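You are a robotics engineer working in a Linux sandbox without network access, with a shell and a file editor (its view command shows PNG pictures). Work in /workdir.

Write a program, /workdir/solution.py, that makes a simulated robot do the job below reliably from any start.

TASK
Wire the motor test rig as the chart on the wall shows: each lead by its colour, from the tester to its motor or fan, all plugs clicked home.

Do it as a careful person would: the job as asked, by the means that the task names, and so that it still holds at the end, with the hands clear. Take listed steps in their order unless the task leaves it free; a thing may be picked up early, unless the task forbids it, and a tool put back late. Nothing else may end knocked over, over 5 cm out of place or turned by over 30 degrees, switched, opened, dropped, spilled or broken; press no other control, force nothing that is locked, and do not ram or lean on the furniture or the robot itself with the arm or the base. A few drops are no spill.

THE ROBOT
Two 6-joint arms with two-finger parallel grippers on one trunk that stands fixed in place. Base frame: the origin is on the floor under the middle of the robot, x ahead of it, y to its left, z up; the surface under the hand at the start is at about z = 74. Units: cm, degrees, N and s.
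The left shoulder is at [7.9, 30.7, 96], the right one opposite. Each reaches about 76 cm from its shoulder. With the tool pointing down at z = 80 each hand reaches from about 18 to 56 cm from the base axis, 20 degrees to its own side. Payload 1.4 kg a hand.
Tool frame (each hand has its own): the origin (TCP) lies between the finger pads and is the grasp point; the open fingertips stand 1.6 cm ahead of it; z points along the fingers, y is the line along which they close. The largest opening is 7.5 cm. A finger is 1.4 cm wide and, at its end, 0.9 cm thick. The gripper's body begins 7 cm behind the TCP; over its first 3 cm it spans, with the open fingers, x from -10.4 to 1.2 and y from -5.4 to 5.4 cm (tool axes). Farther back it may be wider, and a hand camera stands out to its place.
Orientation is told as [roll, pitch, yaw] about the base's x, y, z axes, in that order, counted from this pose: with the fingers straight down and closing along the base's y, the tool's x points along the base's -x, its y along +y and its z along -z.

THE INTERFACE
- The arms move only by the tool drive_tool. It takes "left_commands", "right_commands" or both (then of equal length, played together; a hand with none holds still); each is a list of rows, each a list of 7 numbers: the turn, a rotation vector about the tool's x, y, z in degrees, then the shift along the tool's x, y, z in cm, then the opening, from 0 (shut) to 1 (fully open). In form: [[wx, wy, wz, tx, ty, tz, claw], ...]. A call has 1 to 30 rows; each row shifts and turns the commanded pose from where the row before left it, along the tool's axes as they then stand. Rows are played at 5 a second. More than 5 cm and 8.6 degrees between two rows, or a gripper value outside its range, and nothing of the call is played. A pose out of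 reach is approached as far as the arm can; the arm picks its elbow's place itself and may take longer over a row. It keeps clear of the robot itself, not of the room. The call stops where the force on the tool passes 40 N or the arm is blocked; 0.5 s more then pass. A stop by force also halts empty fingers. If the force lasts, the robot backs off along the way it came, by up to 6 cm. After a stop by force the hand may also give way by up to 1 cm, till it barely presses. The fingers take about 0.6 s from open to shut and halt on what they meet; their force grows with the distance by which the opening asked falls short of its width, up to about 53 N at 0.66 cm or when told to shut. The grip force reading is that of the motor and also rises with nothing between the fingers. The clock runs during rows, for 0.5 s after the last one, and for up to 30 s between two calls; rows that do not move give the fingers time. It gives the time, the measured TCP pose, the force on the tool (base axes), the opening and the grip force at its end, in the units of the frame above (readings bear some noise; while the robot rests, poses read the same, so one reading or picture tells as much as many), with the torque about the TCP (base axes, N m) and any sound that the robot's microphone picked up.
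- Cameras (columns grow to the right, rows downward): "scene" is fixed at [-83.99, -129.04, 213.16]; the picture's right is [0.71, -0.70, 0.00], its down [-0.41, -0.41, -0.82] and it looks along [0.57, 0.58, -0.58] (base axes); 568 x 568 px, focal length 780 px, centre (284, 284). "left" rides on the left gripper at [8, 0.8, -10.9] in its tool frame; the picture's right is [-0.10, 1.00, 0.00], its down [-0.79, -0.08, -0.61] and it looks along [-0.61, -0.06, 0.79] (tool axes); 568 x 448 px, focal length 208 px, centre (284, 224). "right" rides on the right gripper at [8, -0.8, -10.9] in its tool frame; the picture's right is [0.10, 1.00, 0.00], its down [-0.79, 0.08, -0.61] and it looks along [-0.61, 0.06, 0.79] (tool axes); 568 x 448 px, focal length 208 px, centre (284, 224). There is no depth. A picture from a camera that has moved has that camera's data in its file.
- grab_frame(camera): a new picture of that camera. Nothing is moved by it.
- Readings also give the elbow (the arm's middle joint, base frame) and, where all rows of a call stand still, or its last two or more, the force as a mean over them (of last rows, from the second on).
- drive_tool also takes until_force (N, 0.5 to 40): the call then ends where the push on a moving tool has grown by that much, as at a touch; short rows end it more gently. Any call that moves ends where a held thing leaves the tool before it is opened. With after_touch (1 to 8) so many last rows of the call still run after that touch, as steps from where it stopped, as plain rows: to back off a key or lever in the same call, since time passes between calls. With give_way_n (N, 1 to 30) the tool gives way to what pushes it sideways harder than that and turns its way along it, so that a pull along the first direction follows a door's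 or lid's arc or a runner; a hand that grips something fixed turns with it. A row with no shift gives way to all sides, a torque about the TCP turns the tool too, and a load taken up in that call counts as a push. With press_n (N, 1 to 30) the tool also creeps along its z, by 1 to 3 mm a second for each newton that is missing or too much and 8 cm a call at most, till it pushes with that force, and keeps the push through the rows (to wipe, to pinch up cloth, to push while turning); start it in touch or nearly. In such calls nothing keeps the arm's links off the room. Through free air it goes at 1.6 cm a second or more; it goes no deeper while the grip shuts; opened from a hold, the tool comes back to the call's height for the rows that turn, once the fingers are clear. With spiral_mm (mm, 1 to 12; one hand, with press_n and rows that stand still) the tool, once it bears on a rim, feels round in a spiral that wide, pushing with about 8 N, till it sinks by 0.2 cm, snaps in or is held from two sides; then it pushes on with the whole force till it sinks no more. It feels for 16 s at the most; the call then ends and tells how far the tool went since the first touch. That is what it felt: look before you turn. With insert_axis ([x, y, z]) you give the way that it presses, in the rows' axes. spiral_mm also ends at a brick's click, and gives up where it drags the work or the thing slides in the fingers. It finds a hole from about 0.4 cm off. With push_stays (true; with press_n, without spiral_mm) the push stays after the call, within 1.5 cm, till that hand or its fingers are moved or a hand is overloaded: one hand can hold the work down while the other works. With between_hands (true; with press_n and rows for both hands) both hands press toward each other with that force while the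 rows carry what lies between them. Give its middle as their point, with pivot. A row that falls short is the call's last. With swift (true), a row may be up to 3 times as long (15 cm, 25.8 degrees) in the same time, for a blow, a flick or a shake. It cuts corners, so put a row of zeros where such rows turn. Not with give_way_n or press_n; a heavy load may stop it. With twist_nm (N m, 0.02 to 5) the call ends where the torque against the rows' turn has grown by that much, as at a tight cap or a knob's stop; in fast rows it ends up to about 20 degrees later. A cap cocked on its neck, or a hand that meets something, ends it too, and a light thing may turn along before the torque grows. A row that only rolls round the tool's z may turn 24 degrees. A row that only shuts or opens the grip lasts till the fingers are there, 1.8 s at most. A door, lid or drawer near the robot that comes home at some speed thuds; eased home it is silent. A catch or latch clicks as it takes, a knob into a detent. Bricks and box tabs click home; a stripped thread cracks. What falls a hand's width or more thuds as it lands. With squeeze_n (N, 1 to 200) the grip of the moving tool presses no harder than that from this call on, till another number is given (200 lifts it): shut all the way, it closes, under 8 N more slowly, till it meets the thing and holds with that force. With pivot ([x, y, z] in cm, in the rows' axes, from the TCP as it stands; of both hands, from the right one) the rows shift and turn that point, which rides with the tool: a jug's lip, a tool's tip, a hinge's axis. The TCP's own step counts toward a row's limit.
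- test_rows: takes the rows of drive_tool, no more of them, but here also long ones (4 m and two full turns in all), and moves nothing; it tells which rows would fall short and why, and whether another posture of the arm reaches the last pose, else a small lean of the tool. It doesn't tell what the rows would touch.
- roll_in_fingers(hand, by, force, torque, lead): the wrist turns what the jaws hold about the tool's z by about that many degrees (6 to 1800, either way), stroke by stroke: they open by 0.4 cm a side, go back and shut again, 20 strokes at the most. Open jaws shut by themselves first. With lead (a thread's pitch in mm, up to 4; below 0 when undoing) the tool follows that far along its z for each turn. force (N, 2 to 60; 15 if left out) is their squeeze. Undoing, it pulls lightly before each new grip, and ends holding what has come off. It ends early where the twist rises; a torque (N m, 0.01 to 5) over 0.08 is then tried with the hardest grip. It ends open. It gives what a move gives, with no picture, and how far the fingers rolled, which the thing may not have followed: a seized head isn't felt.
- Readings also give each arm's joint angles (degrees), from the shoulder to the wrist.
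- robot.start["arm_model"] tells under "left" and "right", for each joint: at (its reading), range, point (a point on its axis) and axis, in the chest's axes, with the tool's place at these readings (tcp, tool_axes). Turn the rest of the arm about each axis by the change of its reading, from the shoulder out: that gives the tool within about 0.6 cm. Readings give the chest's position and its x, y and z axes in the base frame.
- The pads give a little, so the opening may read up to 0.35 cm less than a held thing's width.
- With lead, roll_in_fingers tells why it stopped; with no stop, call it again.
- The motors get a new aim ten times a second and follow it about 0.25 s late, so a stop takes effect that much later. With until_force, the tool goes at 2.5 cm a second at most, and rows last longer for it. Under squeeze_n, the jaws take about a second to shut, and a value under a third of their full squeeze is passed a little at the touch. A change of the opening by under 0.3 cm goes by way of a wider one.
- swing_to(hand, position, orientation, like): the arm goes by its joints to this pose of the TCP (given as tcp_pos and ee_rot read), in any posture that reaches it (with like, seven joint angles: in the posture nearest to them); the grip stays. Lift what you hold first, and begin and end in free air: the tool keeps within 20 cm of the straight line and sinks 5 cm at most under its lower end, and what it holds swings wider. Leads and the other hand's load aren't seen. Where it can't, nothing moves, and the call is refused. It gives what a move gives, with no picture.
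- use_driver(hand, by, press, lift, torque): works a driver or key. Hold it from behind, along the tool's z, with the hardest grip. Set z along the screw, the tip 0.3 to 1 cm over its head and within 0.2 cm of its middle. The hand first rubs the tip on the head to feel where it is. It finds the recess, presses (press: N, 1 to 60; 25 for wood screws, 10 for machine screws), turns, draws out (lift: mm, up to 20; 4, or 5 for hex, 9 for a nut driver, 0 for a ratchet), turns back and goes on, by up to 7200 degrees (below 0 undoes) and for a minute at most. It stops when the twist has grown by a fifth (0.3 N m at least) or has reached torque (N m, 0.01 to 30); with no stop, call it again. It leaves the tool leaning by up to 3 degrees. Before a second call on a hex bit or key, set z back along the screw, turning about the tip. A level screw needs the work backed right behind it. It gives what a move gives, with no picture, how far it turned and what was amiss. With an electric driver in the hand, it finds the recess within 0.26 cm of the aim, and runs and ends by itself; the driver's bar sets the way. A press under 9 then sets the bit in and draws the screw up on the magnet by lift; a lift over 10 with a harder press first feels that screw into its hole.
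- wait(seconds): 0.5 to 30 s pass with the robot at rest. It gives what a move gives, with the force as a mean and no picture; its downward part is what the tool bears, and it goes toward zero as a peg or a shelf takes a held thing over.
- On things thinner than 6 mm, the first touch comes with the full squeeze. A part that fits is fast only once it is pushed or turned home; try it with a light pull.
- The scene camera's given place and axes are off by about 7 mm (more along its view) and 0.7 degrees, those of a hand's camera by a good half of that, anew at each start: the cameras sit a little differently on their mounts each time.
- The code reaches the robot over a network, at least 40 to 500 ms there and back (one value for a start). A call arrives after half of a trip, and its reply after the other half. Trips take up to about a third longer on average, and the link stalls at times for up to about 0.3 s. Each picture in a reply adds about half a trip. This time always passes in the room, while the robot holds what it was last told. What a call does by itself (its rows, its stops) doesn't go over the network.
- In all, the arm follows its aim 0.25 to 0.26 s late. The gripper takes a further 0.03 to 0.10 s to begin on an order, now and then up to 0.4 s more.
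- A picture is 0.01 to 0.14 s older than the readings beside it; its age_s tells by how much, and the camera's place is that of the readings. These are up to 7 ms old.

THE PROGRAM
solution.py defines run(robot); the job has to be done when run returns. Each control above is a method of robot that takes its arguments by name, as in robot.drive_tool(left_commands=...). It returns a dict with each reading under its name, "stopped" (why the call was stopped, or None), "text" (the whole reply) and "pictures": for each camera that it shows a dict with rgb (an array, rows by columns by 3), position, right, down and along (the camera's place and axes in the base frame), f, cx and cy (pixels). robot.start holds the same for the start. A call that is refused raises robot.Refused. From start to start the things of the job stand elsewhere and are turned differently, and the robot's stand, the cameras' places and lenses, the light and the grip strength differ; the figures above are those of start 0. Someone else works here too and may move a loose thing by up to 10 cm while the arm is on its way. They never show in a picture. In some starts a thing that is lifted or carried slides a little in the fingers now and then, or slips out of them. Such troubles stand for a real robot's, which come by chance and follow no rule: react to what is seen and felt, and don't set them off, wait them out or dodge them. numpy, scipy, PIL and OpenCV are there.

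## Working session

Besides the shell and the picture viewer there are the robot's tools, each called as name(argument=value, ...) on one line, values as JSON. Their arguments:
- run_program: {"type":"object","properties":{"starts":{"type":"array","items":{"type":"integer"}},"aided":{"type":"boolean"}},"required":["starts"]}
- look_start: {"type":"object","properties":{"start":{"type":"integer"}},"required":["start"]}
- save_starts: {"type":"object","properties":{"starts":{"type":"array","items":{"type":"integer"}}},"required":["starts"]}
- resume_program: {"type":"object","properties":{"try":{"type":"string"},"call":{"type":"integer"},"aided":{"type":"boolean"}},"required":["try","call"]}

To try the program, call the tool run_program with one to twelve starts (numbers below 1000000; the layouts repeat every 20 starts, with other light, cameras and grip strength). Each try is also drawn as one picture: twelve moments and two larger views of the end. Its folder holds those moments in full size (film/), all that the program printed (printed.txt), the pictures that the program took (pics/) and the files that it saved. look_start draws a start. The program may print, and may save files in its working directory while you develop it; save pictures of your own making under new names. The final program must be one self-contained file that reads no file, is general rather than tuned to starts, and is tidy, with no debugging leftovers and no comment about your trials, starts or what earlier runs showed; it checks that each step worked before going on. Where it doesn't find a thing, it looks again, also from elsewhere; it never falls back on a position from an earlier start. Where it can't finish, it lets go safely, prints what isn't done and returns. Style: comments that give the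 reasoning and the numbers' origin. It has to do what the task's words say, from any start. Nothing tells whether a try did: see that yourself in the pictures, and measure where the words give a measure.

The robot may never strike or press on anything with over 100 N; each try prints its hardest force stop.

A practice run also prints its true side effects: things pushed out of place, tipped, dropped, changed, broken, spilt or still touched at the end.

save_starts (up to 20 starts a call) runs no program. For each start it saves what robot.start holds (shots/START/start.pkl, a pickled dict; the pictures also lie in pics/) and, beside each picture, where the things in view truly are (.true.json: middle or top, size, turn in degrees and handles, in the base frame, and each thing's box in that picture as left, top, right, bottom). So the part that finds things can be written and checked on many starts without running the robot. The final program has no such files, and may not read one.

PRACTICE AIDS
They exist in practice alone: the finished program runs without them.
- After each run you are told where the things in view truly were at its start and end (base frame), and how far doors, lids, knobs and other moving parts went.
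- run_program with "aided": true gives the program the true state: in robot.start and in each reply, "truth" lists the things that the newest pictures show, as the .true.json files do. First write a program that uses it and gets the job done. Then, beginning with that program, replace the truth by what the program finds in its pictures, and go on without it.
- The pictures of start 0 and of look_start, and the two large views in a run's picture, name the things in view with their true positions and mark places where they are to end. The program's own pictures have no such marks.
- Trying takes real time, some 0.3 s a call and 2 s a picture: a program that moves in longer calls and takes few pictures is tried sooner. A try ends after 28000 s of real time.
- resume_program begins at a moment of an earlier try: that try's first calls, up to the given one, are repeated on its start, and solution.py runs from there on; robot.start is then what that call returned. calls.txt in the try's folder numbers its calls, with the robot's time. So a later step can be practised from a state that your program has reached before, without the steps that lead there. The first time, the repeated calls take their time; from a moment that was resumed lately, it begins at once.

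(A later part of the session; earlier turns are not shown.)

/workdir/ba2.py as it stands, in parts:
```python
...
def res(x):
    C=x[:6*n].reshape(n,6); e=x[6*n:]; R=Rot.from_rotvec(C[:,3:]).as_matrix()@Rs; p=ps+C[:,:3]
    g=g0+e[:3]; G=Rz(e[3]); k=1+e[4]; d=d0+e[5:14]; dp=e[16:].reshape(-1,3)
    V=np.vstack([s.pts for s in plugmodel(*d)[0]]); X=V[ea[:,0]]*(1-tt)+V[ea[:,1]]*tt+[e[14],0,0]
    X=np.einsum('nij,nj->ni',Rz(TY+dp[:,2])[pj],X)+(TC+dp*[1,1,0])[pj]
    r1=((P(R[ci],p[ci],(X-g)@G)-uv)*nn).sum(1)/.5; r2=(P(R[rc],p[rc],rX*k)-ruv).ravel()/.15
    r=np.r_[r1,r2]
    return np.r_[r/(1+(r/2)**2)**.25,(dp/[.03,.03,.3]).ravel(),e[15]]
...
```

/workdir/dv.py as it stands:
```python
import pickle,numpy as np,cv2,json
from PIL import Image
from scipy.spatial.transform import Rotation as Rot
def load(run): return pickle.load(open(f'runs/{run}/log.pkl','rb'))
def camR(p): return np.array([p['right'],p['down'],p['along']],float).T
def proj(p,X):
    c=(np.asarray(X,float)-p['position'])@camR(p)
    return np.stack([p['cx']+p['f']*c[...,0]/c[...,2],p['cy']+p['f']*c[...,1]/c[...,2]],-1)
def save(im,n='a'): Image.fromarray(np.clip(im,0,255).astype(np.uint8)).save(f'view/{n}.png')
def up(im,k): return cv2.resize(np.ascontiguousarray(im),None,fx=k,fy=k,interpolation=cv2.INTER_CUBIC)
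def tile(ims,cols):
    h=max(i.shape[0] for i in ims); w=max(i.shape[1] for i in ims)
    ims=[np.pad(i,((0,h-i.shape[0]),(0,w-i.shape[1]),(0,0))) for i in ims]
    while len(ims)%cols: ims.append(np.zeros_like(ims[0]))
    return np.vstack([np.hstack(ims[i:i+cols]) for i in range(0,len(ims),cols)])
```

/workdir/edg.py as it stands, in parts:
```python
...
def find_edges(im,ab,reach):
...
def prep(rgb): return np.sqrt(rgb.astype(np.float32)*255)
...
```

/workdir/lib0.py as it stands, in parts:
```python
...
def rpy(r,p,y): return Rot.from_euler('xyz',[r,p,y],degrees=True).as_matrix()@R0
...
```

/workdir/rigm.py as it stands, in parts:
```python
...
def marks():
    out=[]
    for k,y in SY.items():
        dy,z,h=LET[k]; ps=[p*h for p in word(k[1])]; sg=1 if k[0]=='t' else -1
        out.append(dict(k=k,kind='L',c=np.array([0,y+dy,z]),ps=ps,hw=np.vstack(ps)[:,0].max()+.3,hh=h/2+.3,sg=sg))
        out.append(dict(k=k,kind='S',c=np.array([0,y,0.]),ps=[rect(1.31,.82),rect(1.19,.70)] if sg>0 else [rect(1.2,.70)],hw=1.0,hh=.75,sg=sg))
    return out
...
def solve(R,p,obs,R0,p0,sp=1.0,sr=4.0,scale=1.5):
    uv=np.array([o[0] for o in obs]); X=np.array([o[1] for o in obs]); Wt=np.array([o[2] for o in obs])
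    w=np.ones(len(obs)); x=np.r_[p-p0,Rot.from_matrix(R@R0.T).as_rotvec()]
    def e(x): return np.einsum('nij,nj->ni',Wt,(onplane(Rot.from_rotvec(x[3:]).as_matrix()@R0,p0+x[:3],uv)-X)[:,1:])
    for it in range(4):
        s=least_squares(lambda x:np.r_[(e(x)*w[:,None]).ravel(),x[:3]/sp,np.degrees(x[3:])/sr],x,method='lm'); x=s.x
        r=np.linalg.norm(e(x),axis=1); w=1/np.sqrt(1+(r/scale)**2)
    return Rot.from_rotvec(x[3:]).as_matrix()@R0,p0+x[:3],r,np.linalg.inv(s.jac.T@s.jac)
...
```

```bash
cd /workdir; sed -i 's|^K_=.*|K_=1.0|' rigm.py; sed -i 's/rect(1.31,.82),rect(1.19,.70)\] if sg>0 else \[rect(1.2,.70)/rect(1.35,.84),rect(1.23,.72)] if sg>0 else [rect(1.23,.72)/' rigm.py; sed -i 's/^TABLE=.*/TABLE=-4.0/' det.py
cat > t4.py <<'E'
from dv import *; from rigm import *; from lib0 import rpy
d=load('004_start4'); L=d['log']; T=pickle.load(open('true4.pkl','rb')); am=d['start']['arm_model']
def axes(m,q):
    A=np.eye(3); t=np.zeros(3); out=[]
    for k in range(7):
        a=np.array(m['axis'][k],float); pt=np.array(m['point'][k],float)
        if not a.any(): continue
        out.append((A@a,A@pt+t+[0,0,96]))
        r=Rot.from_rotvec(a*np.radians(q[k]-m['at'][k])).as_matrix(); t=A@(pt-r@pt)+t; A=A@r
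    return out,A@m['tcp']+t+[0,0,96]
np.set_printoptions(suppress=True,linewidth=160)
for side in ('right','left'):
    A=[];b=[];I=[]
    for i,(R,p) in T.items():
        l=L[i]
        if l['side']!=side: continue
        ax,tcp=axes(am[side],l['r'][side+'_joint angles']); pc=l['pic']['position']; Rc=camR(l['pic'])
        J=np.array([np.r_[np.cross(a,pc-pt),a*57.3] for a,pt in ax]).T/57.3
        Jm=np.zeros((6,6)); Jm[:3,:3]=Rc; Jm[3:,3:]=Rc
        A.append(np.c_[J,Jm]); b.append(np.r_[p-pc,np.degrees(Rot.from_matrix(R@Rc.T).as_rotvec())]); I.append(i)
        dR=R@Rc.T; tp=np.array(l['r'][side+'_tcp_pos'])
        print(i,b[-1].round(2),'tcp err',(p+dR@(tp-pc)-tp).round(2),(tcp-tp).round(2))
    A=np.array(A);b=np.array(b);w=np.array([1/.1]*3+[1/.25]*3)
    x=np.linalg.lstsq(np.r_[(A*w[:,None]).reshape(-1,12),np.diag([1/3]*6+[1/.3]*3+[1/.4]*3)],np.r_[(b*w).ravel(),np.zeros(12)],rcond=None)[0]
    print(side,x.round(2)); r=b-A@x; print(r.std(0).round(2),abs(r).max(0).round(2))
E
python3 t4.py | awk 'NR%2==0 || /^[rl\[]/'
```

```text
4 [-0.26  0.18  0.39 -0.3   1.77 -2.48] tcp err [-0.47 -0.34  0.04] [-0.02 -0.   -0.01]
6 [-0.18 -0.08  0.31  1.13  2.66 -1.61] tcp err [-0.32 -0.38 -0.28] [ 0.01  0.03 -0.  ]
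8 [-0.18 -0.09  0.19  0.33  2.24 -1.81] tcp err [-0.3  -0.49 -0.32] [-0.02  0.03  0.01]
10 [-0.07 -0.2  -0.02 -0.23  1.96 -1.78] tcp err [-0.17 -0.63 -0.47] [0.01 0.04 0.04]
14 [-0.2  -0.16 -0.04  0.29  1.95 -1.92] tcp err [-0.26 -0.59 -0.49] [ 0.01 -0.    0.  ]
16 [-0.37  0.12  0.18  1.9   2.09 -1.79] tcp err [-0.44 -0.21 -0.28] [-0.    0.01 -0.02]
18 [ 0.05  0.1   0.45  0.82  1.96 -2.33] tcp err [-0.3  -0.32 -0.02] [-0.   -0.03 -0.  ]
20 [-0.08  0.29  0.54  1.61  1.8  -2.45] tcp err [-0.3   0.03  0.21] [-0.01 -0.   -0.01]
22 [ 0.06  0.22  0.75 -0.52  1.7  -2.86] tcp err [-0.24 -0.27  0.51] [ 0.02 -0.    0.02]
right [-0.56  0.97 -1.22  2.65 -0.33  1.97 -0.1   0.23 -0.1  -0.08 -0.08  0.03]
[0.1  0.08 0.13 0.14 0.28 0.17] [0.23 0.19 0.22 0.4  0.64 0.32]
27 [-0.38  0.03 -0.17 -0.62  1.88  3.4 ] tcp err [-0.6   0.6  -0.53] [0.01 0.02 0.02]
29 [-0.43 -0.09 -0.33 -2.31  2.08  2.53] tcp err [-0.53  0.35 -0.78] [0.04 0.02 0.03]
31 [-0.32  0.25 -0.46 -1.35  2.01  2.37] tcp err [-0.42  0.71 -0.9 ] [-0.   -0.02  0.02]
33 [-0.21  0.47 -0.62 -0.6   1.86  2.36] tcp err [-0.29  0.97 -1.03] [-0.    0.02  0.02]
35 [-0.06  0.51 -0.79 -0.07  1.92  2.44] tcp err [-0.15  1.07 -1.23] [-0.06  0.01 -0.06]
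37 [-0.13  0.49 -0.75 -0.86  1.89  2.32] tcp err [-0.18  1.   -1.19] [-0.   -0.    0.04]
39 [-0.5  -0.13 -0.52 -2.5   1.97  2.44] tcp err [-0.55  0.34 -0.95] [ 0.   -0.02  0.01]
41 [ 0.02  0.18 -0.41 -1.13  0.92  2.98] tcp err [-0.3  0.7 -0.7] [-0.01  0.01 -0.06]
43 [-0.46 -0.42 -0.07 -1.95  1.74  3.63] tcp err [-0.65  0.03 -0.39] [ 0.06 -0.01  0.03]
45 [-0.12 -0.12  0.14  0.4   1.65  4.04] tcp err [-0.41  0.51 -0.09] [ 0.    0.   -0.02]
left [-0.67  0.88 -0.32  2.32 -0.84  3.05  0.28 -0.14  0.18 -0.84  0.06 -0.16]
[0.09 0.11 0.08 0.22 0.24 0.17] [0.24 0.23 0.16 0.55 0.52 0.29]
```

```bash
cd /workdir; cat > ba3.py <<'E'
from dv import *; from det import *; from lib0 import rpy
np.set_printoptions(suppress=True,linewidth=160)
S_=[pickle.load(open(f'shots/{i}/start.pkl','rb')) for i in range(20)]
def mount(r,pic,side):
    R=rpy(*r[side+'_ee_rot']); return R.T@camR(pic),R.T@(pic['position']-r[side+'_tcp_pos'])
for side in ('right','left'):
    m=[mount(s,s['pictures'][side],side) for s in S_]; print(side,np.mean([a[0] for a in m],0).T.round(4).tolist(),np.mean([a[1] for a in m],0).round(3),np.std([a[1] for a in m],0).round(3))
MN={side:(Rot.from_matrix([mount(s,s['pictures'][side],side)[0] for s in S_]).mean().as_matrix(),np.mean([mount(s,s['pictures'][side],side)[1] for s in S_],0)) for side in ('right','left')}
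R,p=MN['right']; p=p+[-.1*0,0,0]
def back(u,v,ax,val):
    d=R@[(284-u)/F,(224-v)/F,1]; return p+d*(val-p[ax])/d[ax]
cl=[(138.8,144.6,0,.9),(227,244.6,2,1.6),(231,243,1,3.75),(234,230,1,3.75),(233,150,1,3.75),
    (451,142.5,0,.9),(420,188,0,.8),(359.6,234,0,.5),(341,255,2,1.6),(337.5,251,1,-3.75),(343,213,1,-3.75),(350,165,1,-3.75)]
V0=np.array([back(*c) for c in cl]); print(V0.round(2))
SEG=[(0,1),(2,3),(3,4),(5,6),(6,7),(7,8),(9,10),(10,11)]; sgn=np.array([1]*5+[-1]*7)
pics=[(s['pictures'][side]['rgb'],side,7.5,k*2+j) for k,s in enumerate(S_) for j,side in enumerate(('right','left'))]
L=load('004_start4')['log']
for i in (3,4,22,21,20,19,2,26,27,45,44,43,42,25): pics.append((L[i]['pic']['rgb'],L[i]['side'],L[i]['r'][L[i]['side']+'_width'],8+(L[i]['side']=='left')))
def verts(V,side,w): return (V+np.outer(sgn,[0,(w-7.5)/2,0]))*[1,1 if side=='right' else -1,1]
tt=[(a,b,t0,t1) for a,b in SEG for n in [max(2,int(np.linalg.norm(np.diff(pix(R,p,V0[[a,b]]),axis=0))/7))] for t0,t1 in zip(np.linspace(.08,.92,n+1)[:-1],np.linspace(.08,.92,n+1)[1:])]
ia,ib,t0,t1=map(np.array,zip(*tt))
def segs(V): return np.stack([V[ia]+(V[ib]-V[ia])*t[:,None] for t in (t0,t1)],1)
def cam(side,c): return Rot.from_rotvec(c[3:]).as_matrix()@MN[side][0],MN[side][1]+c[:3]
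C=np.zeros((40,6)); ims=[prep(a[0]) for a in pics]
for k in range(40):
    side=pics[k][1]; g=cv2.GaussianBlur(ims[k].mean(2),(0,0),1.2); gx,gy=cv2.Sobel(g,-1,1,0)/8,cv2.Sobel(g,-1,0,1)/8
    A=segs(verts(V0,side,7.5)); ab=pix(*MN[side],A); d=ab[:,1]-ab[:,0]; n=d[:,::-1]*[1,-1]/np.linalg.norm(d,axis=1,keepdims=True)
    T=np.stack(np.meshgrid(*[np.arange(-1,1.01,.08)]*3),-1).reshape(-1,3)
    uv=pix(*MN[side],A.mean(1)[None]-T[:,None]).astype(np.float32)
    sc=np.minimum(abs(cv2.remap(gx,uv[...,0],uv[...,1],1)*n[:,0]+cv2.remap(gy,uv[...,0],uv[...,1],1)*n[:,1]),6).mean(1)
    C[k,:3]=T[sc.argmax()]
V=V0.copy()
for reach in (4,3,2,2):
    O=[find_edges(im,pix(*cam(side,C[k]),segs(verts(V,side,w))),reach) for im,(_,side,w,k) in zip(ims,pics)]
    def res(x):
        V=x[:36].reshape(12,3); C=x[36:].reshape(40,6)
        r=np.concatenate([((pix(*cam(side,C[k]),segs(verts(V,side,w)).mean(1))-uv)*n).sum(1)*np.sqrt(st/(st+8))*(1 if w>3 else .3) for (uv,n,st),(_,side,w,k) in zip(O,pics)])/.4
        return np.r_[r/(1+(r/2)**2)**.25,((V-V0)/.5).ravel(),(C/([.25]*3+[.005]*3)).ravel(),C.mean(0)/([.01]*3+[.0002]*3)]
    s=least_squares(res,np.r_[V.ravel(),C.ravel()],max_nfev=6); V=s.x[:36].reshape(12,3); C=s.x[36:].reshape(40,6); print(s.fun[:-282].std()*.4)
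print(V.round(2).tolist()); print(C.std(0)*[1,1,1,57,57,57],abs(C).max(0)*[1,1,1,57,57,57],C[8:10].round(3))
out=[]
for k in (0,1,3,40,46,53):
    rgb,side,w,j=pics[k]; I=up((255*(rgb/255.)**.6).astype(np.uint8)[180:330,110:460],1.6)
    for a in pix(*cam(side,C[j]),segs(verts(V,side,w))): cv2.line(I,*[tuple(np.round(((b-[110,180]+.5)*1.6-.5)*16).astype(int)) for b in a],(255,0,255),1,cv2.LINE_AA,4)
    out.append(I[::-1,::-1])
save(tile(out,2))
E
time python3 ba3.py
```

```text
right [[0.0979, 0.9952, 0.0001], [-0.7867, 0.0775, -0.6125], [-0.6096, 0.0599, 0.7905]] [  7.987  -0.761 -10.862] [0.061 0.069 0.025]
left [[-0.0969, 0.9953, -0.0002], [-0.7869, -0.0767, -0.6123], [-0.6094, -0.0592, 0.7906]] [  8.004   0.801 -10.962] [0.037 0.039 0.015]
[[ 0.9   5.85 -6.17]
 [ 0.6   4.    1.6 ]
 [ 0.44  3.75  1.59]
 [-0.57  3.75  1.41]
 [-3.79  3.75 -3.07]
 [ 0.9  -5.8  -6.95]
 [ 0.8  -5.89 -4.79]
 [ 0.5  -4.53 -0.75]
 [ 0.65 -3.93  1.6 ]
 [ 0.27 -3.75  1.75]
 [-1.3  -3.75 -0.49]
 [-3.05 -3.75 -2.99]]
0.46106216405155254
0.4369714302529034
0.361838103002295
0.3990691172796791
[[0.66, 7.07, -8.47], [0.6, 3.17, 2.8], [0.45, 3.75, 1.46], [-0.72, 3.7, 1.28], [-4.3, 3.91, -2.72], [0.34, -6.2, -6.78], [0.47, -6.11, -4.98], [0.53, -4.47, -1.2], [0.47, -4.02, 1.58], [0.32, -3.75, 1.67], [-1.01, -3.7, 0.99], [-3.83, -3.84, -2.34]]
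[0.35406569 0.17885286 0.40674682 0.24786382 0.15381686 0.13890932] [0.83191949 0.52255656 0.91343982 0.58970757 0.40543557 0.44803991] [[-0.102  0.051 -0.358  0.004  0.007  0.001]
 [ 0.262  0.021 -0.031 -0.001  0.001 -0.003]]
real	1m55.998s
user	1m58.682s
sys	0m2.408s
```

View /workdir/view/a.png

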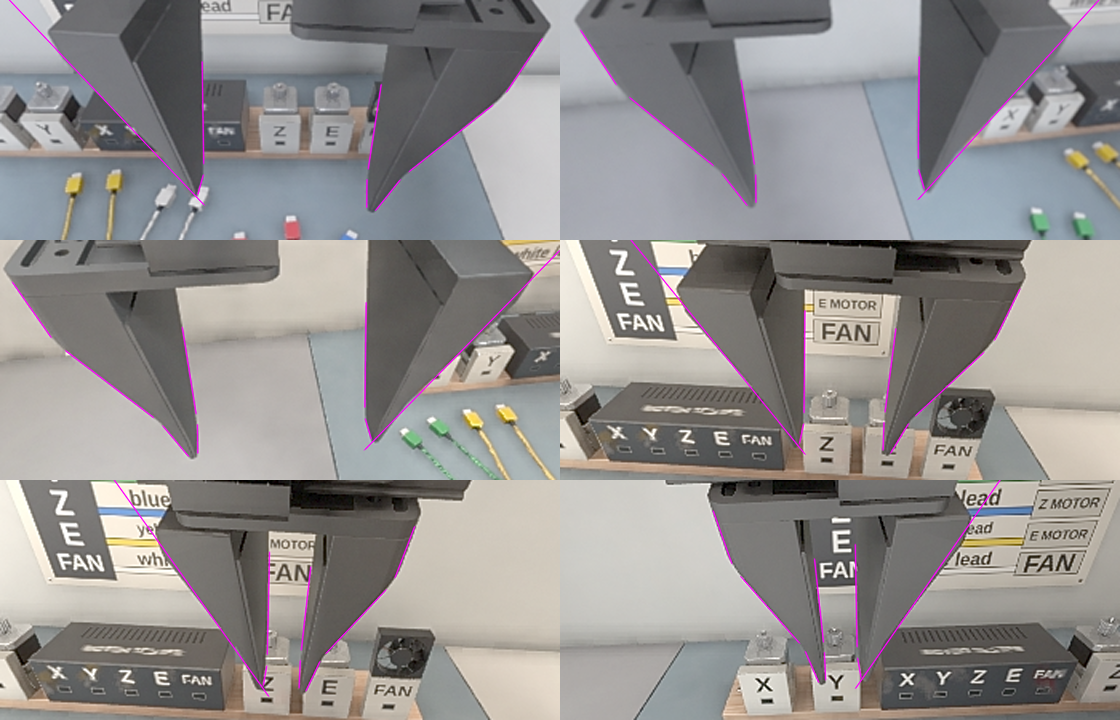

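```bash
cd /workdir; mkdir -p src; cat > src/a_vision.py <<'E'
import itertools
import re
from functools import lru_cache

import cv2
import numpy as np
from scipy import ndimage
from scipy.spatial import ConvexHull
from scipy.spatial.transform import Rotation

# --------------------------------------------------------------------------
# Poses: 4 x 4 matrices, cm and degrees. "Rig frame": the origin is the middle
# of the tester's Z socket, x goes into the sockets, y to the left, z up.
# --------------------------------------------------------------------------


def pose(xyz=(0, 0, 0), roll=0.0, pitch=0.0, yaw=0.0):
    T = np.eye(4)
    T[:3, :3] = Rotation.from_euler("xyz", [roll, pitch, yaw], degrees=True).as_matrix()
    T[:3, 3] = xyz
    return T


def from_step(step):
    """The pose for a shift (cm) and a rotation vector (degrees)."""
    T = np.eye(4)
    T[:3, :3] = cv2.Rodrigues(np.radians(np.asarray(step[3:], float)))[0]
    T[:3, 3] = step[:3]
    return T


def to_step(T):
    return np.r_[T[:3, 3], Rotation.from_matrix(T[:3, :3]).as_rotvec(degrees=True)]


def inv(T):
    out = np.eye(4)
    out[:3, :3] = T[:3, :3].T
    out[:3, 3] = -T[:3, 3] @ T[:3, :3]
    return out


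def apply(T, points):
    return np.asarray(points, float) @ T[:3, :3].T + T[:3, 3]


def shifted(T, xyz):
    return pose(xyz) @ T


def heading(T):
    return np.degrees(np.arctan2(T[1, 0], T[0, 0]))


def jacobian(function, x, h=1e-3):
    at = function(x)
    return at, np.array([(function(x + d) - at) / h for d in np.eye(len(x)) * h]).T


def ramp(value, zero, one):
    return np.clip((value - zero) / (one - zero), 0, 1)


DOWN = pose(pitch=180)  # the tool's axes at ee_rot = [0, 0, 0]

# --------------------------------------------------------------------------
# The things of the job
# --------------------------------------------------------------------------

CHANNELS = ("X", "Y", "Z", "E", "FAN")  # the chart's rows, from the top
COLOURS = ("red", "green", "blue", "yellow", "white")

# The rig is one rigid unit. All ten sockets lie in its front plane (x = 0) at
# one height; these are their y, and the cap height of the label over each.
SOCKETS = {
    ("tester", "X"): (7.41, 1.60), ("tester", "Y"): (3.70, 1.60), ("tester", "Z"): (0.0, 1.60),
    ("tester", "E"): (-3.70, 1.60), ("tester", "FAN"): (-7.41, 1.06),
    ("load", "X"): (22.24, 1.79), ("load", "Y"): (14.78, 1.79), ("load", "Z"): (-14.76, 1.86),
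    ("load", "E"): (-21.31, 1.86), ("load", "FAN"): (-27.87, 1.41),
}
LABEL_Z = 2.26  # the labels' middle over the sockets' middle
MAT_Z = -4.0    # the mat that the leads lie on

# A plug, in its own frame (x toward the nose, origin in the body's middle).
BODY = (2.2, 1.6, 1.2)
NOSE = (0.8, 1.1, 0.6)
BOOT = 0.9      # the black cone behind the body
BEVEL = 0.025   # rounded edges draw the body's outline in by this much

# The labels' bold sans letters as outlines, in hundredths of their height.
GLYPHS = {
    "X": [[(74, 0), (49, 40), (23, 0), (1, 0), (36, 53), (4, 100), (26, 100), (49, 65), (71, 100),
           (93, 100), (62, 53), (96, 0)]],
    "Y": [[(59, 41), (59, 0), (38, 0), (38, 41), (2, 100), (24, 100), (48, 58), (73, 100), (95, 100)]],
    "Z": [[(85, 0), (4, 0), (4, 15), (58, 84), (10, 84), (10, 100), (82, 100), (82, 85), (28, 16), (85, 16)]],
    "E": [[(10, 0), (10, 100), (88, 100), (88, 84), (31, 84), (31, 59), (84, 59), (84, 43), (31, 43),
           (31, 16), (91, 16), (91, 0)]],
    "FAN": [[(31, 84), (31, 53), (82, 53), (82, 37), (31, 37), (31, 0), (10, 0), (10, 100), (83, 100), (83, 84)],
            [(161, 0), (152, 26), (114, 26), (105, 0), (84, 0), (121, 100), (146, 100), (182, 0)],
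            [(133, 85), (119, 41), (148, 41)],
            [(256, 0), (214, 75), (214, 0), (195, 0), (195, 100), (219, 100), (262, 25), (262, 100),
             (281, 100), (281, 0)]],
}

# The right hand's open fingers as its camera sees their outline (tool frame);
# the left hand is its mirror image.
FINGER_OUTLINE = [
    [(0.65, 6.21, -5.99), (0.61, 3.68, 1.33)],
    [(0.45, 3.75, 1.46), (-0.72, 3.70, 1.28), (-4.30, 3.91, -2.72)],
    [(0.34, -6.20, -6.78), (0.47, -6.11, -4.98), (0.53, -4.47, -1.20), (0.47, -4.02, 1.58)],
    [(0.32, -3.75, 1.67), (-1.01, -3.70, 0.99), (-3.83, -3.84, -2.34)],
]
# A hull round one finger (y counted outward from its pad) and round the palm.
FINGER_HULL = [(0.55, 0, 1.7), (-0.9, 0, 1.5), (0.55, 0.35, 1.7), (-0.9, 0.35, 1.5), (0.6, 2.45, -4.9),
               (1.0, 0, -6.8), (-8.0, 0, -6.8), (1.0, 2.6, -6.8), (-8.0, 2.6, -6.8)]
PALM_HULL = list(itertools.product((-10.4, 1.3), (-5.6, 5.6), (-14.0, -6.4)))
OPENING = 7.5


class Solid:
    """A convex body: its corners, faces and edges."""

    def __init__(self, corners, creased=True):
        self.corners = np.array(corners, float)
        hull = ConvexHull(self.corners)
        self.faces = hull.equations
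        self.creased = creased
        self.edges = [(*np.delete(triangle, k), i, j)
                      for i, (triangle, neighbours) in enumerate(zip(hull.simplices, hull.neighbors))
                      for k, j in enumerate(neighbours)
                      if j > i and self.faces[i, :3] @ self.faces[j, :3] < 0.9999]

    def hides(self, points, eye):
        a = points @ self.faces[:, :3].T + self.faces[:, 3]
        b = self.faces[:, :3] @ eye + self.faces[:, 3]
        t = a / np.where(abs(a - b) < 1e-9, 1e-9, a - b)
        return np.where(a > b, t, 0).max(1).clip(0) < np.where(a < b, t, 1).min(1).clip(None, 1) - 1e-4


def block(x0, x1, width, height):
    return Solid(list(itertools.product((x0, x1), (-width / 2, width / 2), (-height / 2, height / 2))))


def cone(x0, r0, x1, r1):
    return Solid([(x, r * np.cos(a), r * np.sin(a)) for x, r in ((x0, r0), (x1, r1))
                  for a in np.arange(12) * np.pi / 6], creased=False)


HALF = BODY[0] / 2
TIP = HALF + NOSE[0]
PLUG_PARTS = (block(-HALF + BEVEL, HALF - BEVEL, BODY[1] - 2 * BEVEL, BODY[2] - 2 * BEVEL),
              block(HALF, TIP, NOSE[1], NOSE[2]),
              cone(-HALF, 0.38, -HALF - BOOT, 0.26))
PLUG_CORNERS = np.vstack([part.corners for part in PLUG_PARTS])
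CABLE_START = cone(-HALF - BOOT, 0.3, -HALF - BOOT - 3, 0.5)  # widens, as the cable may bend

# --------------------------------------------------------------------------
# Pictures
# --------------------------------------------------------------------------


class View:
    """A hand camera's picture and that camera's pose `cam` in the rig frame."""

    def __init__(self, picture, cam):
        self.rgb = np.asarray(picture["rgb"])
        self.f = picture["f"]
        self.centre = np.array([picture["cx"], picture["cy"]]) - 0.5
        self.cam = cam
        self.grey = self.rgb.astype(np.float32).mean(2)
        # The root evens out the contrast of edges in light and in shade.
        self.even = np.sqrt(self.rgb.astype(np.float32) * 255)
        self.free = np.ones(self.grey.shape, np.uint8)  # 0 where the hand is in the way
        self.located = False
        self._likeness = None

    @property
    def eye(self):
        return self.cam[:3, 3]

    def depth(self, points):
        return (np.asarray(points) - self.eye) @ self.cam[:3, 2]

    def pixels(self, points, cam=None):
        cam = self.cam if cam is None else cam
        c = (np.asarray(points) - cam[:3, 3]) @ cam[:3, :3]
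        return c[..., :2] / np.maximum(c[..., 2:], 1e-2) * self.f + self.centre

    def inside(self, uv, margin=2):
        h, w = self.grey.shape
        return (uv > margin).all(-1) & (uv < (w - 1 - margin, h - 1 - margin)).all(-1)

    def on_plane(self, uv, axis, level, cam=None):
        """Where the rays through these pixels meet the plane point[axis] = level."""
        cam = self.cam if cam is None else cam
        uv = np.asarray(uv, float)
        rays = np.concatenate([(uv - self.centre) / self.f, np.ones(uv.shape[:-1] + (1,))], -1) @ cam[:3, :3].T
        along = rays[..., axis:axis + 1]
        return cam[:3, 3] + rays * (level - cam[axis, 3]) / np.where(abs(along) < 1e-6, 1e-6, along)

    def cover(self, points, margin=2):
        hull = cv2.convexHull(self.pixels(points).round().astype(np.int32))
        cv2.fillConvexPoly(self.free, hull, 0)
        cv2.polylines(self.free, [hull], True, 0, 2 * margin)

    def sample(self, image, uv, how=cv2.INTER_CUBIC):
        uv = np.clip(uv, -1e4, 1e4).astype(np.float32)
        return cv2.remap(image, uv[..., 0], uv[..., 1], how, borderMode=cv2.BORDER_REPLICATE)

    def front_patch(self, middle, shape, pitch):
        """A square-on picture of the rig's front plane, and which of it is seen."""
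        y, z = np.meshgrid(middle[1] - (np.arange(shape[1]) - (shape[1] - 1) / 2) * pitch,
                           middle[2] - (np.arange(shape[0]) - (shape[0] - 1) / 2) * pitch)
        uv = self.pixels(np.stack([0 * y, y, z], -1))
        return self.sample(self.grey, uv), self.inside(uv) & (self.sample(self.free, uv, cv2.INTER_NEAREST) > 0)

    def front_pixel_size(self, middle):
        spans = self.pixels(middle + np.array([[0, 0.1, 0], [0, 0, 0.1]])) - self.pixels(middle)
        return 0.1 / np.sqrt(abs(np.linalg.det(spans)) + 1e-6)

    @property
    def likeness(self):
        """For each lead colour, and for "dark", how much each pixel looks like it (0 to 1).

        Colours go by ratios of channels, which shade leaves alone; the limits lie between
        the leads' dyes and the nearest other thing (the wooden board, the blue-grey mat).
        White and dark go by the brightness against the surroundings."""
        if self._likeness is None:
            rgb = self.rgb.astype(np.float32) + 4
            r, g, b = cv2.split(rgb)
            low, high = rgb.min(2), rgb.max(2)

            def around(a):
                small = cv2.resize(a, None, fx=0.25, fy=0.25, interpolation=cv2.INTER_AREA)
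                return cv2.resize(cv2.medianBlur(small.clip(1, 255).astype(np.uint8), 25), a.shape[::-1])

            self._likeness = {
                "red": ramp(1 - np.maximum(g, b) / r, 0.4, 0.6),
                "green": ramp(1 - np.maximum(r, b) / g, 0.1, 0.25),
                "blue": ramp(1 - np.maximum(r, g) / b, 0.24, 0.4),
                "yellow": ramp(1 - b / np.minimum(r, g), 0.42, 0.65) * ramp(g / r, 0.55, 0.65),
                "white": ramp(low / around(low), 1.15, 1.5) * ramp(low / high, 0.6, 0.7),
                "dark": ramp(high / around(high), 0.75, 0.5),
            }
        return self._likeness


def robust_fit(misses, start, spread, weights, scale, group=1):
    """Least squares with a prior (zero mean, covariance `spread`) in which misses beyond
    `scale` count less and less. Gives the result, its covariance and each miss's weight."""
    x, prior = np.array(start, float), np.linalg.inv(spread)
    trust = np.ones(len(weights))
    for round_ in range(5):
        r, J = jacobian(misses, x)
        if round_:
            trust = np.repeat(1 / (1 + (r.reshape(-1, group) ** 2).sum(1) / scale ** 2), group)
        w = weights * trust
        information = J.T @ (J * w[:, None]) + prior
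        x -= np.linalg.solve(information, J.T @ (w * r) + prior @ x)
    return x, np.linalg.inv(information), trust[::group]


def find_edges(view, ends, reach):
    """For short lines in the picture, the nearest strong edge within `reach` pixels across
    each: a point on it, the line's normal and how clear the edge is (0 to 1)."""
    along = ends[:, 1] - ends[:, 0]
    normal = along[:, ::-1] * [1, -1] / np.linalg.norm(along, axis=1, keepdims=True)
    across = np.arange(-reach - 1, reach + 1.01, 0.5)
    uv = (ends[:, None, None, 0] + np.linspace(0, 1, 5)[:, None, None] * along[:, None, None]
          + across[:, None] * normal[:, None, None])
    profile = view.sample(view.even, uv.reshape(-1, len(across), 2)).reshape(len(ends), 5, -1, 3).mean(1)
    slope = np.linalg.norm(profile[:, 2:] - profile[:, :-2], axis=2)
    across, mid = across[2:-2], slope[:, 1:-1]
    score = ((mid >= slope[:, :-2]) & (mid >= slope[:, 2:])) * np.sqrt(mid) * np.exp(-0.5 * (across / reach) ** 2)
    k, i = score.argmax(1), np.arange(len(ends))
    a, b, c = slope[i, k], slope[i, k + 1], slope[i, k + 2]
    offset = np.clip(across[k] + 0.25 * (a - c) / np.minimum(a - 2 * b + c, -1e-6), -reach, reach)
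    clear = b / (b + 8) * (score.max(1) > 0) * view.inside(ends.mean(1))  # 8: a few times the grain
    return ends.mean(1) + normal * offset[:, None], normal, clear


def split(a, b, count):
    """An edge in `count` pieces, without its ends, where other edges blur in."""
    t = np.linspace(0.08, 0.92, count + 1)[:, None]
    points = np.asarray(a) * (1 - t) + np.asarray(b) * t
    return np.stack([points[:-1], points[1:]], 1)


# --------------------------------------------------------------------------
# Where the camera is: on the hand (by the fingers), to the rig (by the labels)
# --------------------------------------------------------------------------


def find_mount(view, mirror):
    """The camera's true pose in the tool frame from the open fingers' outline, or None.
    Here view.cam is the given pose in the tool frame."""
    given = view.cam
    lines = [np.array(line) * [1, mirror, 1] for line in FINGER_OUTLINE]
    pieces = np.vstack([split(a, b, max(2, int(np.linalg.norm(view.pixels(a) - view.pixels(b)) / 7)))
                        for line in lines for a, b in zip(line, line[1:])])
    middles = pieces.mean(1)
    along = np.diff(view.pixels(pieces), axis=1)[:, 0]
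    normal = along[:, ::-1] * [1, -1] / np.linalg.norm(along, axis=1, keepdims=True)
    smooth = cv2.GaussianBlur(view.even.mean(2), (0, 0), 1.2)
    slopes = np.dstack([cv2.Sobel(smooth, -1, 1, 0), cv2.Sobel(smooth, -1, 0, 1)]) / 8
    # The mount is off by some 4 mm: try shifts up to three times that.
    shifts = np.array(list(itertools.product(np.arange(-1.2, 1.21, 0.08), repeat=3)))
    found = view.sample(slopes, view.pixels(middles - shifts[:, None]), cv2.INTER_LINEAR)
    best = shifts[np.minimum(abs((found * normal).sum(2)), 6).mean(1).argmax()]
    x = np.r_[best @ given[:3, :3], 0, 0, 0]
    for reach in (3, 2, 1.5):
        uv, normal, clear = find_edges(view, view.pixels(pieces, given @ from_step(x)), reach)
        x, _, trust = robust_fit(lambda s: ((view.pixels(middles, given @ from_step(s)) - uv) * normal).sum(1),
                                 x, np.diag([0.35] * 3 + [0.3] * 3) ** 2, clear / 0.5 ** 2, 0.8)
    return given @ from_step(x) if (clear * trust).mean() > 0.35 else None


PRINT_PITCH = 0.06  # cm per pixel of the drawn labels, about what the camera resolves close up


def rectangle(width, height):
    return np.array([(-1, -1), (1, -1), (1, 1), (-1, 1)]) * (width / 2, height / 2)


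def outlines(socket, part):
    """What is printed at a socket, about the middle of that part: its "label", its "mouth"
    (a light frame on the dark tester, a dark slot on the light plates) or "both"."""
    if part == "mouth":
        return [rectangle(1.23, 0.72)] + ([rectangle(1.35, 0.84)] if socket[0] == "tester" else [])
    if part == "label":
        strokes = [np.array(stroke, float) for stroke in GLYPHS[socket[1]]]
        middle = (np.vstack(strokes).min(0) + np.vstack(strokes).max(0)) / 2
        return [(stroke - middle) / 100 * SOCKETS[socket][1] for stroke in strokes]
    return ([o + (0, LABEL_Z - PART_Z["both"]) for o in outlines(socket, "label")]
            + [o - (0, PART_Z["both"]) for o in outlines(socket, "mouth")])


PART_Z = {"mouth": 0.0, "label": LABEL_Z, "both": 1.3}


@lru_cache(maxsize=None)
def drawing(socket, part, blur):
    shapes = outlines(socket, part)
    half = np.abs(np.vstack(shapes)).max(0) + 0.33
    if part == "both":
        half[0] = max(half[0], 1.6)
    w, h = (2 * np.round(half / PRINT_PITCH / 2).astype(int) * 2 + 1).tolist()
    fine = np.zeros((6 * h, 6 * w), np.uint8)
    cv2.fillPoly(fine, [np.round((s * (1, -1) / PRINT_PITCH * 6 + (3 * w - 0.5, 3 * h - 0.5)) * 16).astype(np.int32)
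                        for s in shapes], 255, shift=4)
    ink = cv2.resize(fine.astype(np.float32) / 255, (w, h), interpolation=cv2.INTER_AREA)
    return cv2.GaussianBlur(ink, (0, 0), blur / PRINT_PITCH) * (1 if socket[0] == "tester" else -1)


def print_at(view, socket, part, softness):
    """A part's middle, the size of a pixel there and its drawing, blurred to match."""
    middle = np.array([0, SOCKETS[socket][0], PART_Z[part]])
    if view.depth(middle) < 4 or not view.inside(view.pixels(middle)):
        return None
    size = view.front_pixel_size(middle)
    return middle, size, drawing(socket, part, round(float(np.clip(softness * size, 0.03, 0.3)), 2))


def rough_marks(view, reach):
    """Each label's best match within `reach` cm of where it is expected, as
    (pixel, true place, weight), without those that disagree with most others."""
    found = []
    for socket in SOCKETS:
        seen = print_at(view, socket, "both", 0.9)
        if seen is None:
            continue
        middle, _, model = seen
        model, pitch = model[::2, ::2], 2 * PRINT_PITCH
        n = int(reach / pitch)
        patch, _ = view.front_patch(middle, np.add(model.shape, 2 * n), pitch)
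        _, match, _, (j, i) = cv2.minMaxLoc(cv2.matchTemplate(patch, model, cv2.TM_CCOEFF_NORMED))
        if match > 0.6:
            found.append((middle, np.array([0, n - j, n - i]) * pitch))
    # A wrong camera pose shifts the labels by an amount that changes evenly along the rig.
    agreed = []
    for (m0, d0), (m1, d1) in itertools.combinations(found, 2):
        slope = (d1 - d0) / (m1[1] - m0[1])
        fits = [(m, d) for m, d in found if np.linalg.norm(d0 + slope * (m[1] - m0[1]) - d) < 0.4 + 0.15 * reach]
        if np.linalg.norm(slope) < 0.1 + 0.03 * reach and len(fits) > len(agreed):
            agreed = fits
    return [(view.pixels(m + d), m, np.eye(2) / 0.15) for m, d in agreed]


def exact_marks(view, filled):
    """The same to a fraction of a pixel, for each label and empty socket: the patch is
    explained by the drawing, its slopes (the shift), its blur and an uneven light."""
    marks = []
    for socket, part in itertools.product(SOCKETS, ("label", "mouth")):
        seen = None if part == "mouth" and socket in filled else print_at(view, socket, part, 0.65)
        if seen is None:
            continue
        middle, size, model = seen
        patch, ok = view.front_patch(middle, model.shape, PRINT_PITCH)
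        if ok.mean() < 0.3 or model[ok].std() < 0.5 * model.std():
            continue
        down, right = np.gradient(model, PRINT_PITCH)
        rows, columns = np.indices(model.shape) * PRINT_PITCH
        A = np.stack([model, right, down, cv2.Laplacian(model, -1), 1 + 0 * model, rows, columns], -1)[ok]
        w = np.ones(len(A))
        for _ in range(3):
            normal = A.T @ (A * w[:, None]) + 1e-6 * np.eye(7)
            x = np.linalg.solve(normal, A.T @ (patch[ok] * w))
            rest = patch[ok] - A @ x
            w = 1 / (1 + (rest / (3.7 * np.median(abs(rest)) + 0.03 * abs(x[0]) + 1e-3)) ** 2)
        if x[0] <= 0 or (A[:, :3] @ x[:3]).std() < 1.3 * rest.std():
            continue  # covered by a cable, or drowned in a reflection
        # Some six camera pixels share their noise; a twelfth of a pixel remains at best.
        spread = (np.linalg.inv(normal)[1:3, 1:3] * 6 * (rest.std() / x[0] * size / PRINT_PITCH) ** 2
                  + np.eye(2) * (size / 12) ** 2)
        marks.append((view.pixels(middle + [0, *x[1:3] / x[0]]), middle,
                      np.linalg.cholesky(np.linalg.inv(spread)).T))
    return marks


def locate(view, spread, reach, filled=(), start=(0,) * 6):
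    """Corrects view.cam by the rig's labels. `spread` is the covariance of its error.
    Gives the correction, its covariance and the number of marks that agree, or None."""
    expected, x = view.cam, np.array(start, float)
    stages = [lambda r=r: rough_marks(view, r) for r in ([reach, 1.0] if reach > 1 else [reach])]
    for stage in stages + [lambda: exact_marks(view, filled)] * 3:
        view.cam = expected @ from_step(x)
        marks = stage()
        if len(marks) < 2:
            continue
        uv, places, weights = map(np.array, zip(*marks))

        def misses(step):
            off = view.on_plane(uv, 0, 0.0, expected @ from_step(step)) - places
            return np.einsum("nij,nj->ni", weights, off[:, 1:]).ravel()

        x, left, trust = robust_fit(misses, x, spread, np.ones(2 * len(marks)), 2.5, group=2)
    agreeing = int((trust > 0.4).sum()) if len(marks) >= 2 else 0
    view.located = agreeing >= 3 and agreeing >= 0.6 * len(marks)
    view.cam = expected @ from_step(x) if view.located else expected
    return (x, left, agreeing) if view.located else None


# --------------------------------------------------------------------------
# Plugs
# --------------------------------------------------------------------------


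def plug_edges(view, T):
    """The pieces of a plug's edges that show from this camera, in the plug's frame."""
    eye, seen = apply(inv(T), view.eye), []
    for part in PLUG_PARTS:
        facing = part.faces[:, :3] @ eye + part.faces[:, 3] > 0
        pieces = [np.zeros((0, 2, 3))]
        for a, b, i, j in part.edges:
            if facing[i] != facing[j] or (facing[i] and part.creased):
                length = np.linalg.norm(np.diff(view.pixels(apply(T, part.corners[[a, b]])), axis=0))
                if length > 1.5:
                    pieces.append(split(part.corners[a], part.corners[b], int(np.clip(round(length / 4), 1, 12))))
        pieces = np.vstack(pieces)
        for other in PLUG_PARTS + (CABLE_START,):
            if other is not part:
                pieces = pieces[~(other.hides(pieces[:, 0], eye) | other.hides(pieces[:, 1], eye))]
        seen.append(pieces)
    return np.vstack(seen)


def fit_plug(view, T, spread, start=(0,) * 6):
    """Moves a plug's pose till its edges lie on the picture's. `spread` tells how far it
    may go (cm and degrees, own axes). Gives the pose and the share of edges that fit."""
    x = np.array(start, float)
    for reach in (2.5, 2, 1.5):
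        now = T @ from_step(x)
        pieces = plug_edges(view, now)
        if len(pieces) < 6:
            return T, 0.0
        uv, normal, clear = find_edges(view, view.pixels(apply(now, pieces)), reach)
        middles = pieces.mean(1)
        x, _, trust = robust_fit(lambda s: ((view.pixels(apply(T @ from_step(s), middles)) - uv) * normal).sum(1),
                                 x, np.diag(np.square(spread)), clear / 0.4 ** 2, 0.35 * reach)
    return T @ from_step(x), float((clear * trust).mean())


def colour_misfit(view, colour, T, slack=0):
    """How badly the picture shows a body of this colour with a white nose and a black boot
    at pose T (0: perfectly, 1: nothing there), at the best shift within `slack` pixels;
    and the pixel that the plug's middle then has."""
    middle = view.pixels(T[:3, 3])
    ring = 0.3 * view.f / max(view.depth(T[:3, 3]), 3)  # a rim round the plug must be free of it
    half = int(min(np.abs(view.pixels(apply(T, PLUG_CORNERS)) - middle).max() + ring, 90)) + 2
    size, white = 2 * half + 1, 255 * (colour == "white")
    model, weight = np.zeros((3 * size, 3 * size, 3), np.uint8), np.zeros((3 * size, 3 * size), np.uint8)
    body, nose, boot = PLUG_PARTS
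    parts = [(nose, (white, 255, 0)), (body, (255, white, 0)), (boot, (0, 0, 255))]
    for part, paint in parts[::-1 if apply(inv(T), view.eye)[0] > 0 else 1]:
        corners = (view.pixels(apply(T, part.corners)) - middle + half + 0.5) * 3 - 0.5
        hull = cv2.convexHull(np.round(corners.clip(-2000, 2000) * 4).astype(np.int32))
        cv2.fillConvexPoly(model, hull, paint, shift=2)
        cv2.fillConvexPoly(weight, hull, 255, shift=2)
        cv2.polylines(weight, [hull], True, 255, max(1, int(6 * ring)), shift=2)
    model, weight = (cv2.resize(a, (size, size), interpolation=cv2.INTER_AREA).astype(np.float32) / 255
                     for a in (model, weight))
    weight = weight[..., None] * np.float32([1, 0.6, 0.6])
    patch = np.dstack([cv2.getRectSubPix(view.likeness[name], (size + 2 * slack,) * 2, tuple(middle.tolist()))
                       for name in (colour, "white", "dark")])
    misfit = 1 + (cv2.matchTemplate(patch * patch, weight, cv2.TM_CCORR)
                  - 2 * cv2.matchTemplate(patch, weight * model, cv2.TM_CCORR)) / (weight * model * model).sum()
    least, _, at, _ = cv2.minMaxLoc(misfit)
    return least, middle + at - slack


class Plug:
    """A plug as seen: its colour, pose and how well it matched (good from about 0.2 up)."""

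    def __init__(self, colour, T, score):
        self.colour, self.T, self.score = colour, T, score

    @property
    def place(self):
        return self.T[:3, 3]

    @property
    def on_side(self):
        return abs(self.T[2, 1]) > abs(self.T[2, 2])


def find_plugs(view, colour, near=None, within=4.0):
    """The plugs of this colour that lie on the bench, the clearest first."""
    level = MAT_Z + BODY[2] / 2
    ground = view.on_plane(np.dstack(np.indices(view.grey.shape)[::-1]), 2, level)
    depth = view.depth(ground)
    bench = (depth > 3) & (depth < 55) & (ground[..., 0] < 0.5) & (ground[..., 0] > -45) & (view.free > 0)
    # Plugs are where the colour is thicker than a cable (radius 0.2) can be.
    blob = ((view.likeness[colour] > 0.5) & bench).astype(np.uint8)
    radius = cv2.distanceTransform(blob, cv2.DIST_L2, 5) * depth / view.f
    cores, count = ndimage.label(radius > 0.42)
    plugs = []
    for core in (cores == k for k in range(1, count + 1)):
        place = np.average(ground[core], 0, radius[core] ** 4)
        if radius[core].max() > 1.8 or (near is not None and np.linalg.norm((place - near)[:2]) > within):
            continue
        slack, best = int(0.8 * view.f / view.depth(place)) + 1, None
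        for roll, height in ((0, BODY[2]), (90, BODY[1])):
            misfit, uv, yaw = min(((*colour_misfit(view, colour, pose(place, roll, 0, yaw), slack), yaw)
                                   for yaw in range(0, 360, 15)), key=lambda tried: tried[0])
            if misfit > 0.7:
                continue
            T = pose(view.on_plane(uv, 2, MAT_Z + height / 2), roll, 0, yaw)
            T, fit = fit_plug(view, T, [0.6, 0.6, 0.6, 3, 12, 3] if roll else [0.6, 0.6, 0.6, 3, 3, 12])
            plug = Plug(colour, T, fit - colour_misfit(view, colour, T)[0])
            if best is None or plug.score > best.score:
                best = plug
        if best and best.score > 0 and view.inside(view.pixels(best.place), 6):
            plugs.append(best)
    plugs.sort(key=lambda plug: -plug.score)
    return [plug for k, plug in enumerate(plugs)
            if all(np.linalg.norm(plug.place - better.place) > 1.4 for better in plugs[:k])]
E
cat > src/b_arm.py <<'E'


# --------------------------------------------------------------------------
# The arms
# --------------------------------------------------------------------------


class Chain:
    """An arm's six joints, from robot.start["arm_model"]."""

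    def __init__(self, model, chest):
        self.used = [k for k, axis in enumerate(model["axis"]) if any(axis)]
        self.at, self.limits, axes, self.points = (np.array(model[key], float)[self.used]
                                                   for key in ("at", "range", "axis", "point"))
        self.axes = axes / np.linalg.norm(axes, axis=1, keepdims=True)
        self.chest = chest
        self.tool = pose(model["tcp"])
        self.tool[:3, :3] = Rotation.from_matrix(np.array(model["tool_axes"]).T).as_matrix()

    def forward(self, angles):
        """The tool's pose, and how it shifts and turns for a degree of each joint."""
        T, axes, points = self.chest, [], []
        for axis, point, turn in zip(self.axes, self.points, angles - self.at):
            axes.append(T[:3, :3] @ axis)
            points.append(apply(T, point))
            step = from_step(np.r_[0, 0, 0, axis * turn])
            step[:3, 3] = point - step[:3, :3] @ point
            T = T @ step
        T = T @ self.tool
        return T, np.hstack([np.radians(np.cross(axes, T[:3, 3] - np.array(points))), axes]).T

    def inverse(self, T, angles):
        """The joint angles near `angles` that come closest to T, and the miss that is left."""
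        for _ in range(40):
            now, J = self.forward(angles)
            miss = np.r_[T[:3, 3] - now[:3, 3], to_step(T @ inv(now))[3:]]
            if np.abs(miss).max() < 1e-5:
                break
            step = np.linalg.solve(J.T @ J + 1e-4 * np.eye(6), J.T @ miss)
            angles = angles + step * min(1, 15 / np.abs(step).max())
        return angles, np.linalg.norm(miss)


class Estimate:
    """A Kalman filter for what stands between the readings and the rig: the rig's place
    (x, y, z, yaw in the base frame) and, for each arm, the six joints' zero errors and a
    remainder at the tool (sag, play) that holds only near where it was seen."""

    RIG, RIG_SPREAD = (50.0, 0.0, 78.0, 0.0), (6.0, 6.0, 0.3, 8.0)  # just ahead, on the bench
    JOINT_SPREAD = (1.0, 1.5, 1.5, 3.0, 2.0, 3.0)  # adds up to the "2 to 6 degrees" at the tool
    LOCAL_SPREAD = np.array([0.15] * 3 + [0.35] * 3)
    LOCAL_RANGE = 25.0  # cm (or twice as many degrees) of travel in which the remainder changes

    def __init__(self):
        self.x = np.r_[self.RIG, np.zeros(24)]
        self.P = np.diag(np.r_[self.RIG_SPREAD, np.tile(np.r_[self.JOINT_SPREAD, self.LOCAL_SPREAD], 2)] ** 2)

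    @staticmethod
    def joints(arm):
        return slice(4 + 12 * arm.index, 10 + 12 * arm.index)

    @staticmethod
    def local(arm):
        return slice(10 + 12 * arm.index, 16 + 12 * arm.index)

    @property
    def rig(self):
        return pose(self.x[:3], yaw=self.x[3])

    def tool(self, arm, angles, x=None):
        """The true tool pose in the rig frame when the joints read `angles`."""
        x = self.x if x is None else x
        return (inv(pose(x[:3], yaw=x[3])) @ arm.chain.forward(angles + x[self.joints(arm)])[0]
                @ from_step(x[self.local(arm)]))

    def angles(self, arm, tool, near):
        """The joint readings at which the tool truly has this pose, and the miss."""
        errors = self.x[self.joints(arm)]
        angles, miss = arm.chain.inverse(self.rig @ tool @ inv(from_step(self.x[self.local(arm)])), near + errors)
        return angles - errors, miss

    def forget(self, arm, travel):
        keep, part = np.exp(-travel / self.LOCAL_RANGE), self.local(arm)
        self.x[part] *= keep
        self.P[part] *= keep
        self.P[:, part] *= keep
        self.P[part, part] += np.diag(self.LOCAL_SPREAD ** 2) * (1 - keep ** 2)

    def learn(self, arm, angles, view, filled, starts):
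        """Locates the view and takes that in. Tells whether it worked."""
        expected = view.cam
        _, J = jacobian(lambda x: to_step(inv(expected) @ self.tool(arm, angles, x) @ arm.mount), self.x)
        spread = J @ self.P @ J.T
        doubt = np.sqrt(np.trace(spread[:3, :3])) + 0.4 * np.sqrt(np.trace(spread[3:, 3:]))  # cm at the rig
        best = None
        for start in starts:
            view.cam = expected
            result = locate(view, spread, float(np.clip(2 * doubt, 1.0, 7.0)), filled, J[:, :4] @ start)
            if result and (best is None or result[2] > best[2]):
                best = result
                if best[2] >= 10:
                    break
        view.located = best is not None and best[2] >= (6 if doubt > 2 else 3)
        view.cam = expected
        if view.located:
            step, left, _ = best
            view.cam = expected @ from_step(step)
            gain = self.P @ J.T @ np.linalg.inv(spread)
            change = gain @ step
            for _ in range(3):  # the first corrections are too large for one linear step
                change += gain @ (step - to_step(inv(expected) @ self.tool(arm, angles, self.x + change) @ arm.mount))
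            self.x = self.x + change
            self.P = self.P - gain @ (spread - left) @ gain.T
        return view.located


class Arm:
    """One arm with its camera. Poses are true poses in the rig frame unless named "read"."""

    def __init__(self, robot, side, estimate):
        self.robot, self.side, self.estimate = robot, side, estimate
        self.index, self.outward = (0, 1) if side == "left" else (1, -1)
        start = robot.start
        chest = pose(start["chest position"])
        chest[:3, :3] = Rotation.from_matrix(np.array(start["chest axes"]).T).as_matrix()
        self.chain = Chain(start["arm_model"][side], chest)
        self.take(start)
        self.command = self.read
        self.claw = min(1.0, self.width / OPENING)
        self.given_mount = self.mount = inv(self.read) @ self.camera_of(start["pictures"][side])
        self.seen_from = self.read

    @staticmethod
    def camera_of(picture):
        T = pose(picture["position"])
        T[:3, :3] = Rotation.from_matrix(np.array([picture[key] for key in ("right", "down", "along")]).T).as_matrix()
        return T

    def take(self, reply):
        self.reply = reply
        self.width = reply[self.side + "_width"]
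        self.force = np.array(reply[self.side + "_wrist_force"], float)
        self.angles = np.array(reply[self.side + "_joint angles"], float)[self.chain.used]
        self.set_read(pose(reply[self.side + "_tcp_pos"], *reply[self.side + "_ee_rot"]) @ DOWN)

    def set_read(self, read):
        self.read = read
        self.angles, _ = self.chain.inverse(read, self.angles)  # finer than the joints' own readings

    @property
    def tool(self):
        return self.estimate.tool(self, self.angles)

    def read_for(self, tool):
        return self.chain.forward(self.estimate.angles(self, tool, self.angles)[0])[0]

    def rows(self, start, goals, step=3.0, turn=6.0):
        """Rows along straight lines through these read poses."""
        rows = []
        for goal in goals:
            rotation, shift = to_step(inv(start) @ goal)[3:], goal[:3, 3] - start[:3, 3]
            count = int(max(1, np.ceil(np.linalg.norm(shift) / step), np.ceil(np.linalg.norm(rotation) / turn)))
            for _ in range(count):
                row = np.r_[shift / count @ start[:3, :3], rotation / count]
                rows.append([*row[3:].tolist(), *row[:3].tolist(), self.claw])
                start = start @ from_step(row)
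        return rows

    def drive(self, rows, **options):
        """Plays rows and keeps track of the commanded pose. Tells whether all went through."""
        for first in range(0, len(rows), 30):
            part = rows[first:first + 30]
            self.take(self.robot.drive_tool(**{self.side + "_commands": part}, **options))
            for row in part:
                self.command = self.command @ from_step(row[3:6] + row[:3])
            if self.reply["stopped"] or "out of reach" in self.reply["text"]:
                self.command = self.read
                return False
        return True

    def go_read(self, *goals, step=3.0, turn=6.0, **options):
        return self.drive(self.rows(self.command, goals, step, turn), **options)

    def go(self, *goals, **options):
        return self.go_read(*map(self.read_for, goals), **options)

    def nudge(self, goal, **options):
        """Moves the command by what the tool is short of the goal, which makes up for friction."""
        return self.go_read(self.command @ inv(self.read) @ self.read_for(goal), **options)

    def grip(self, opening, **options):
        self.claw = opening / OPENING
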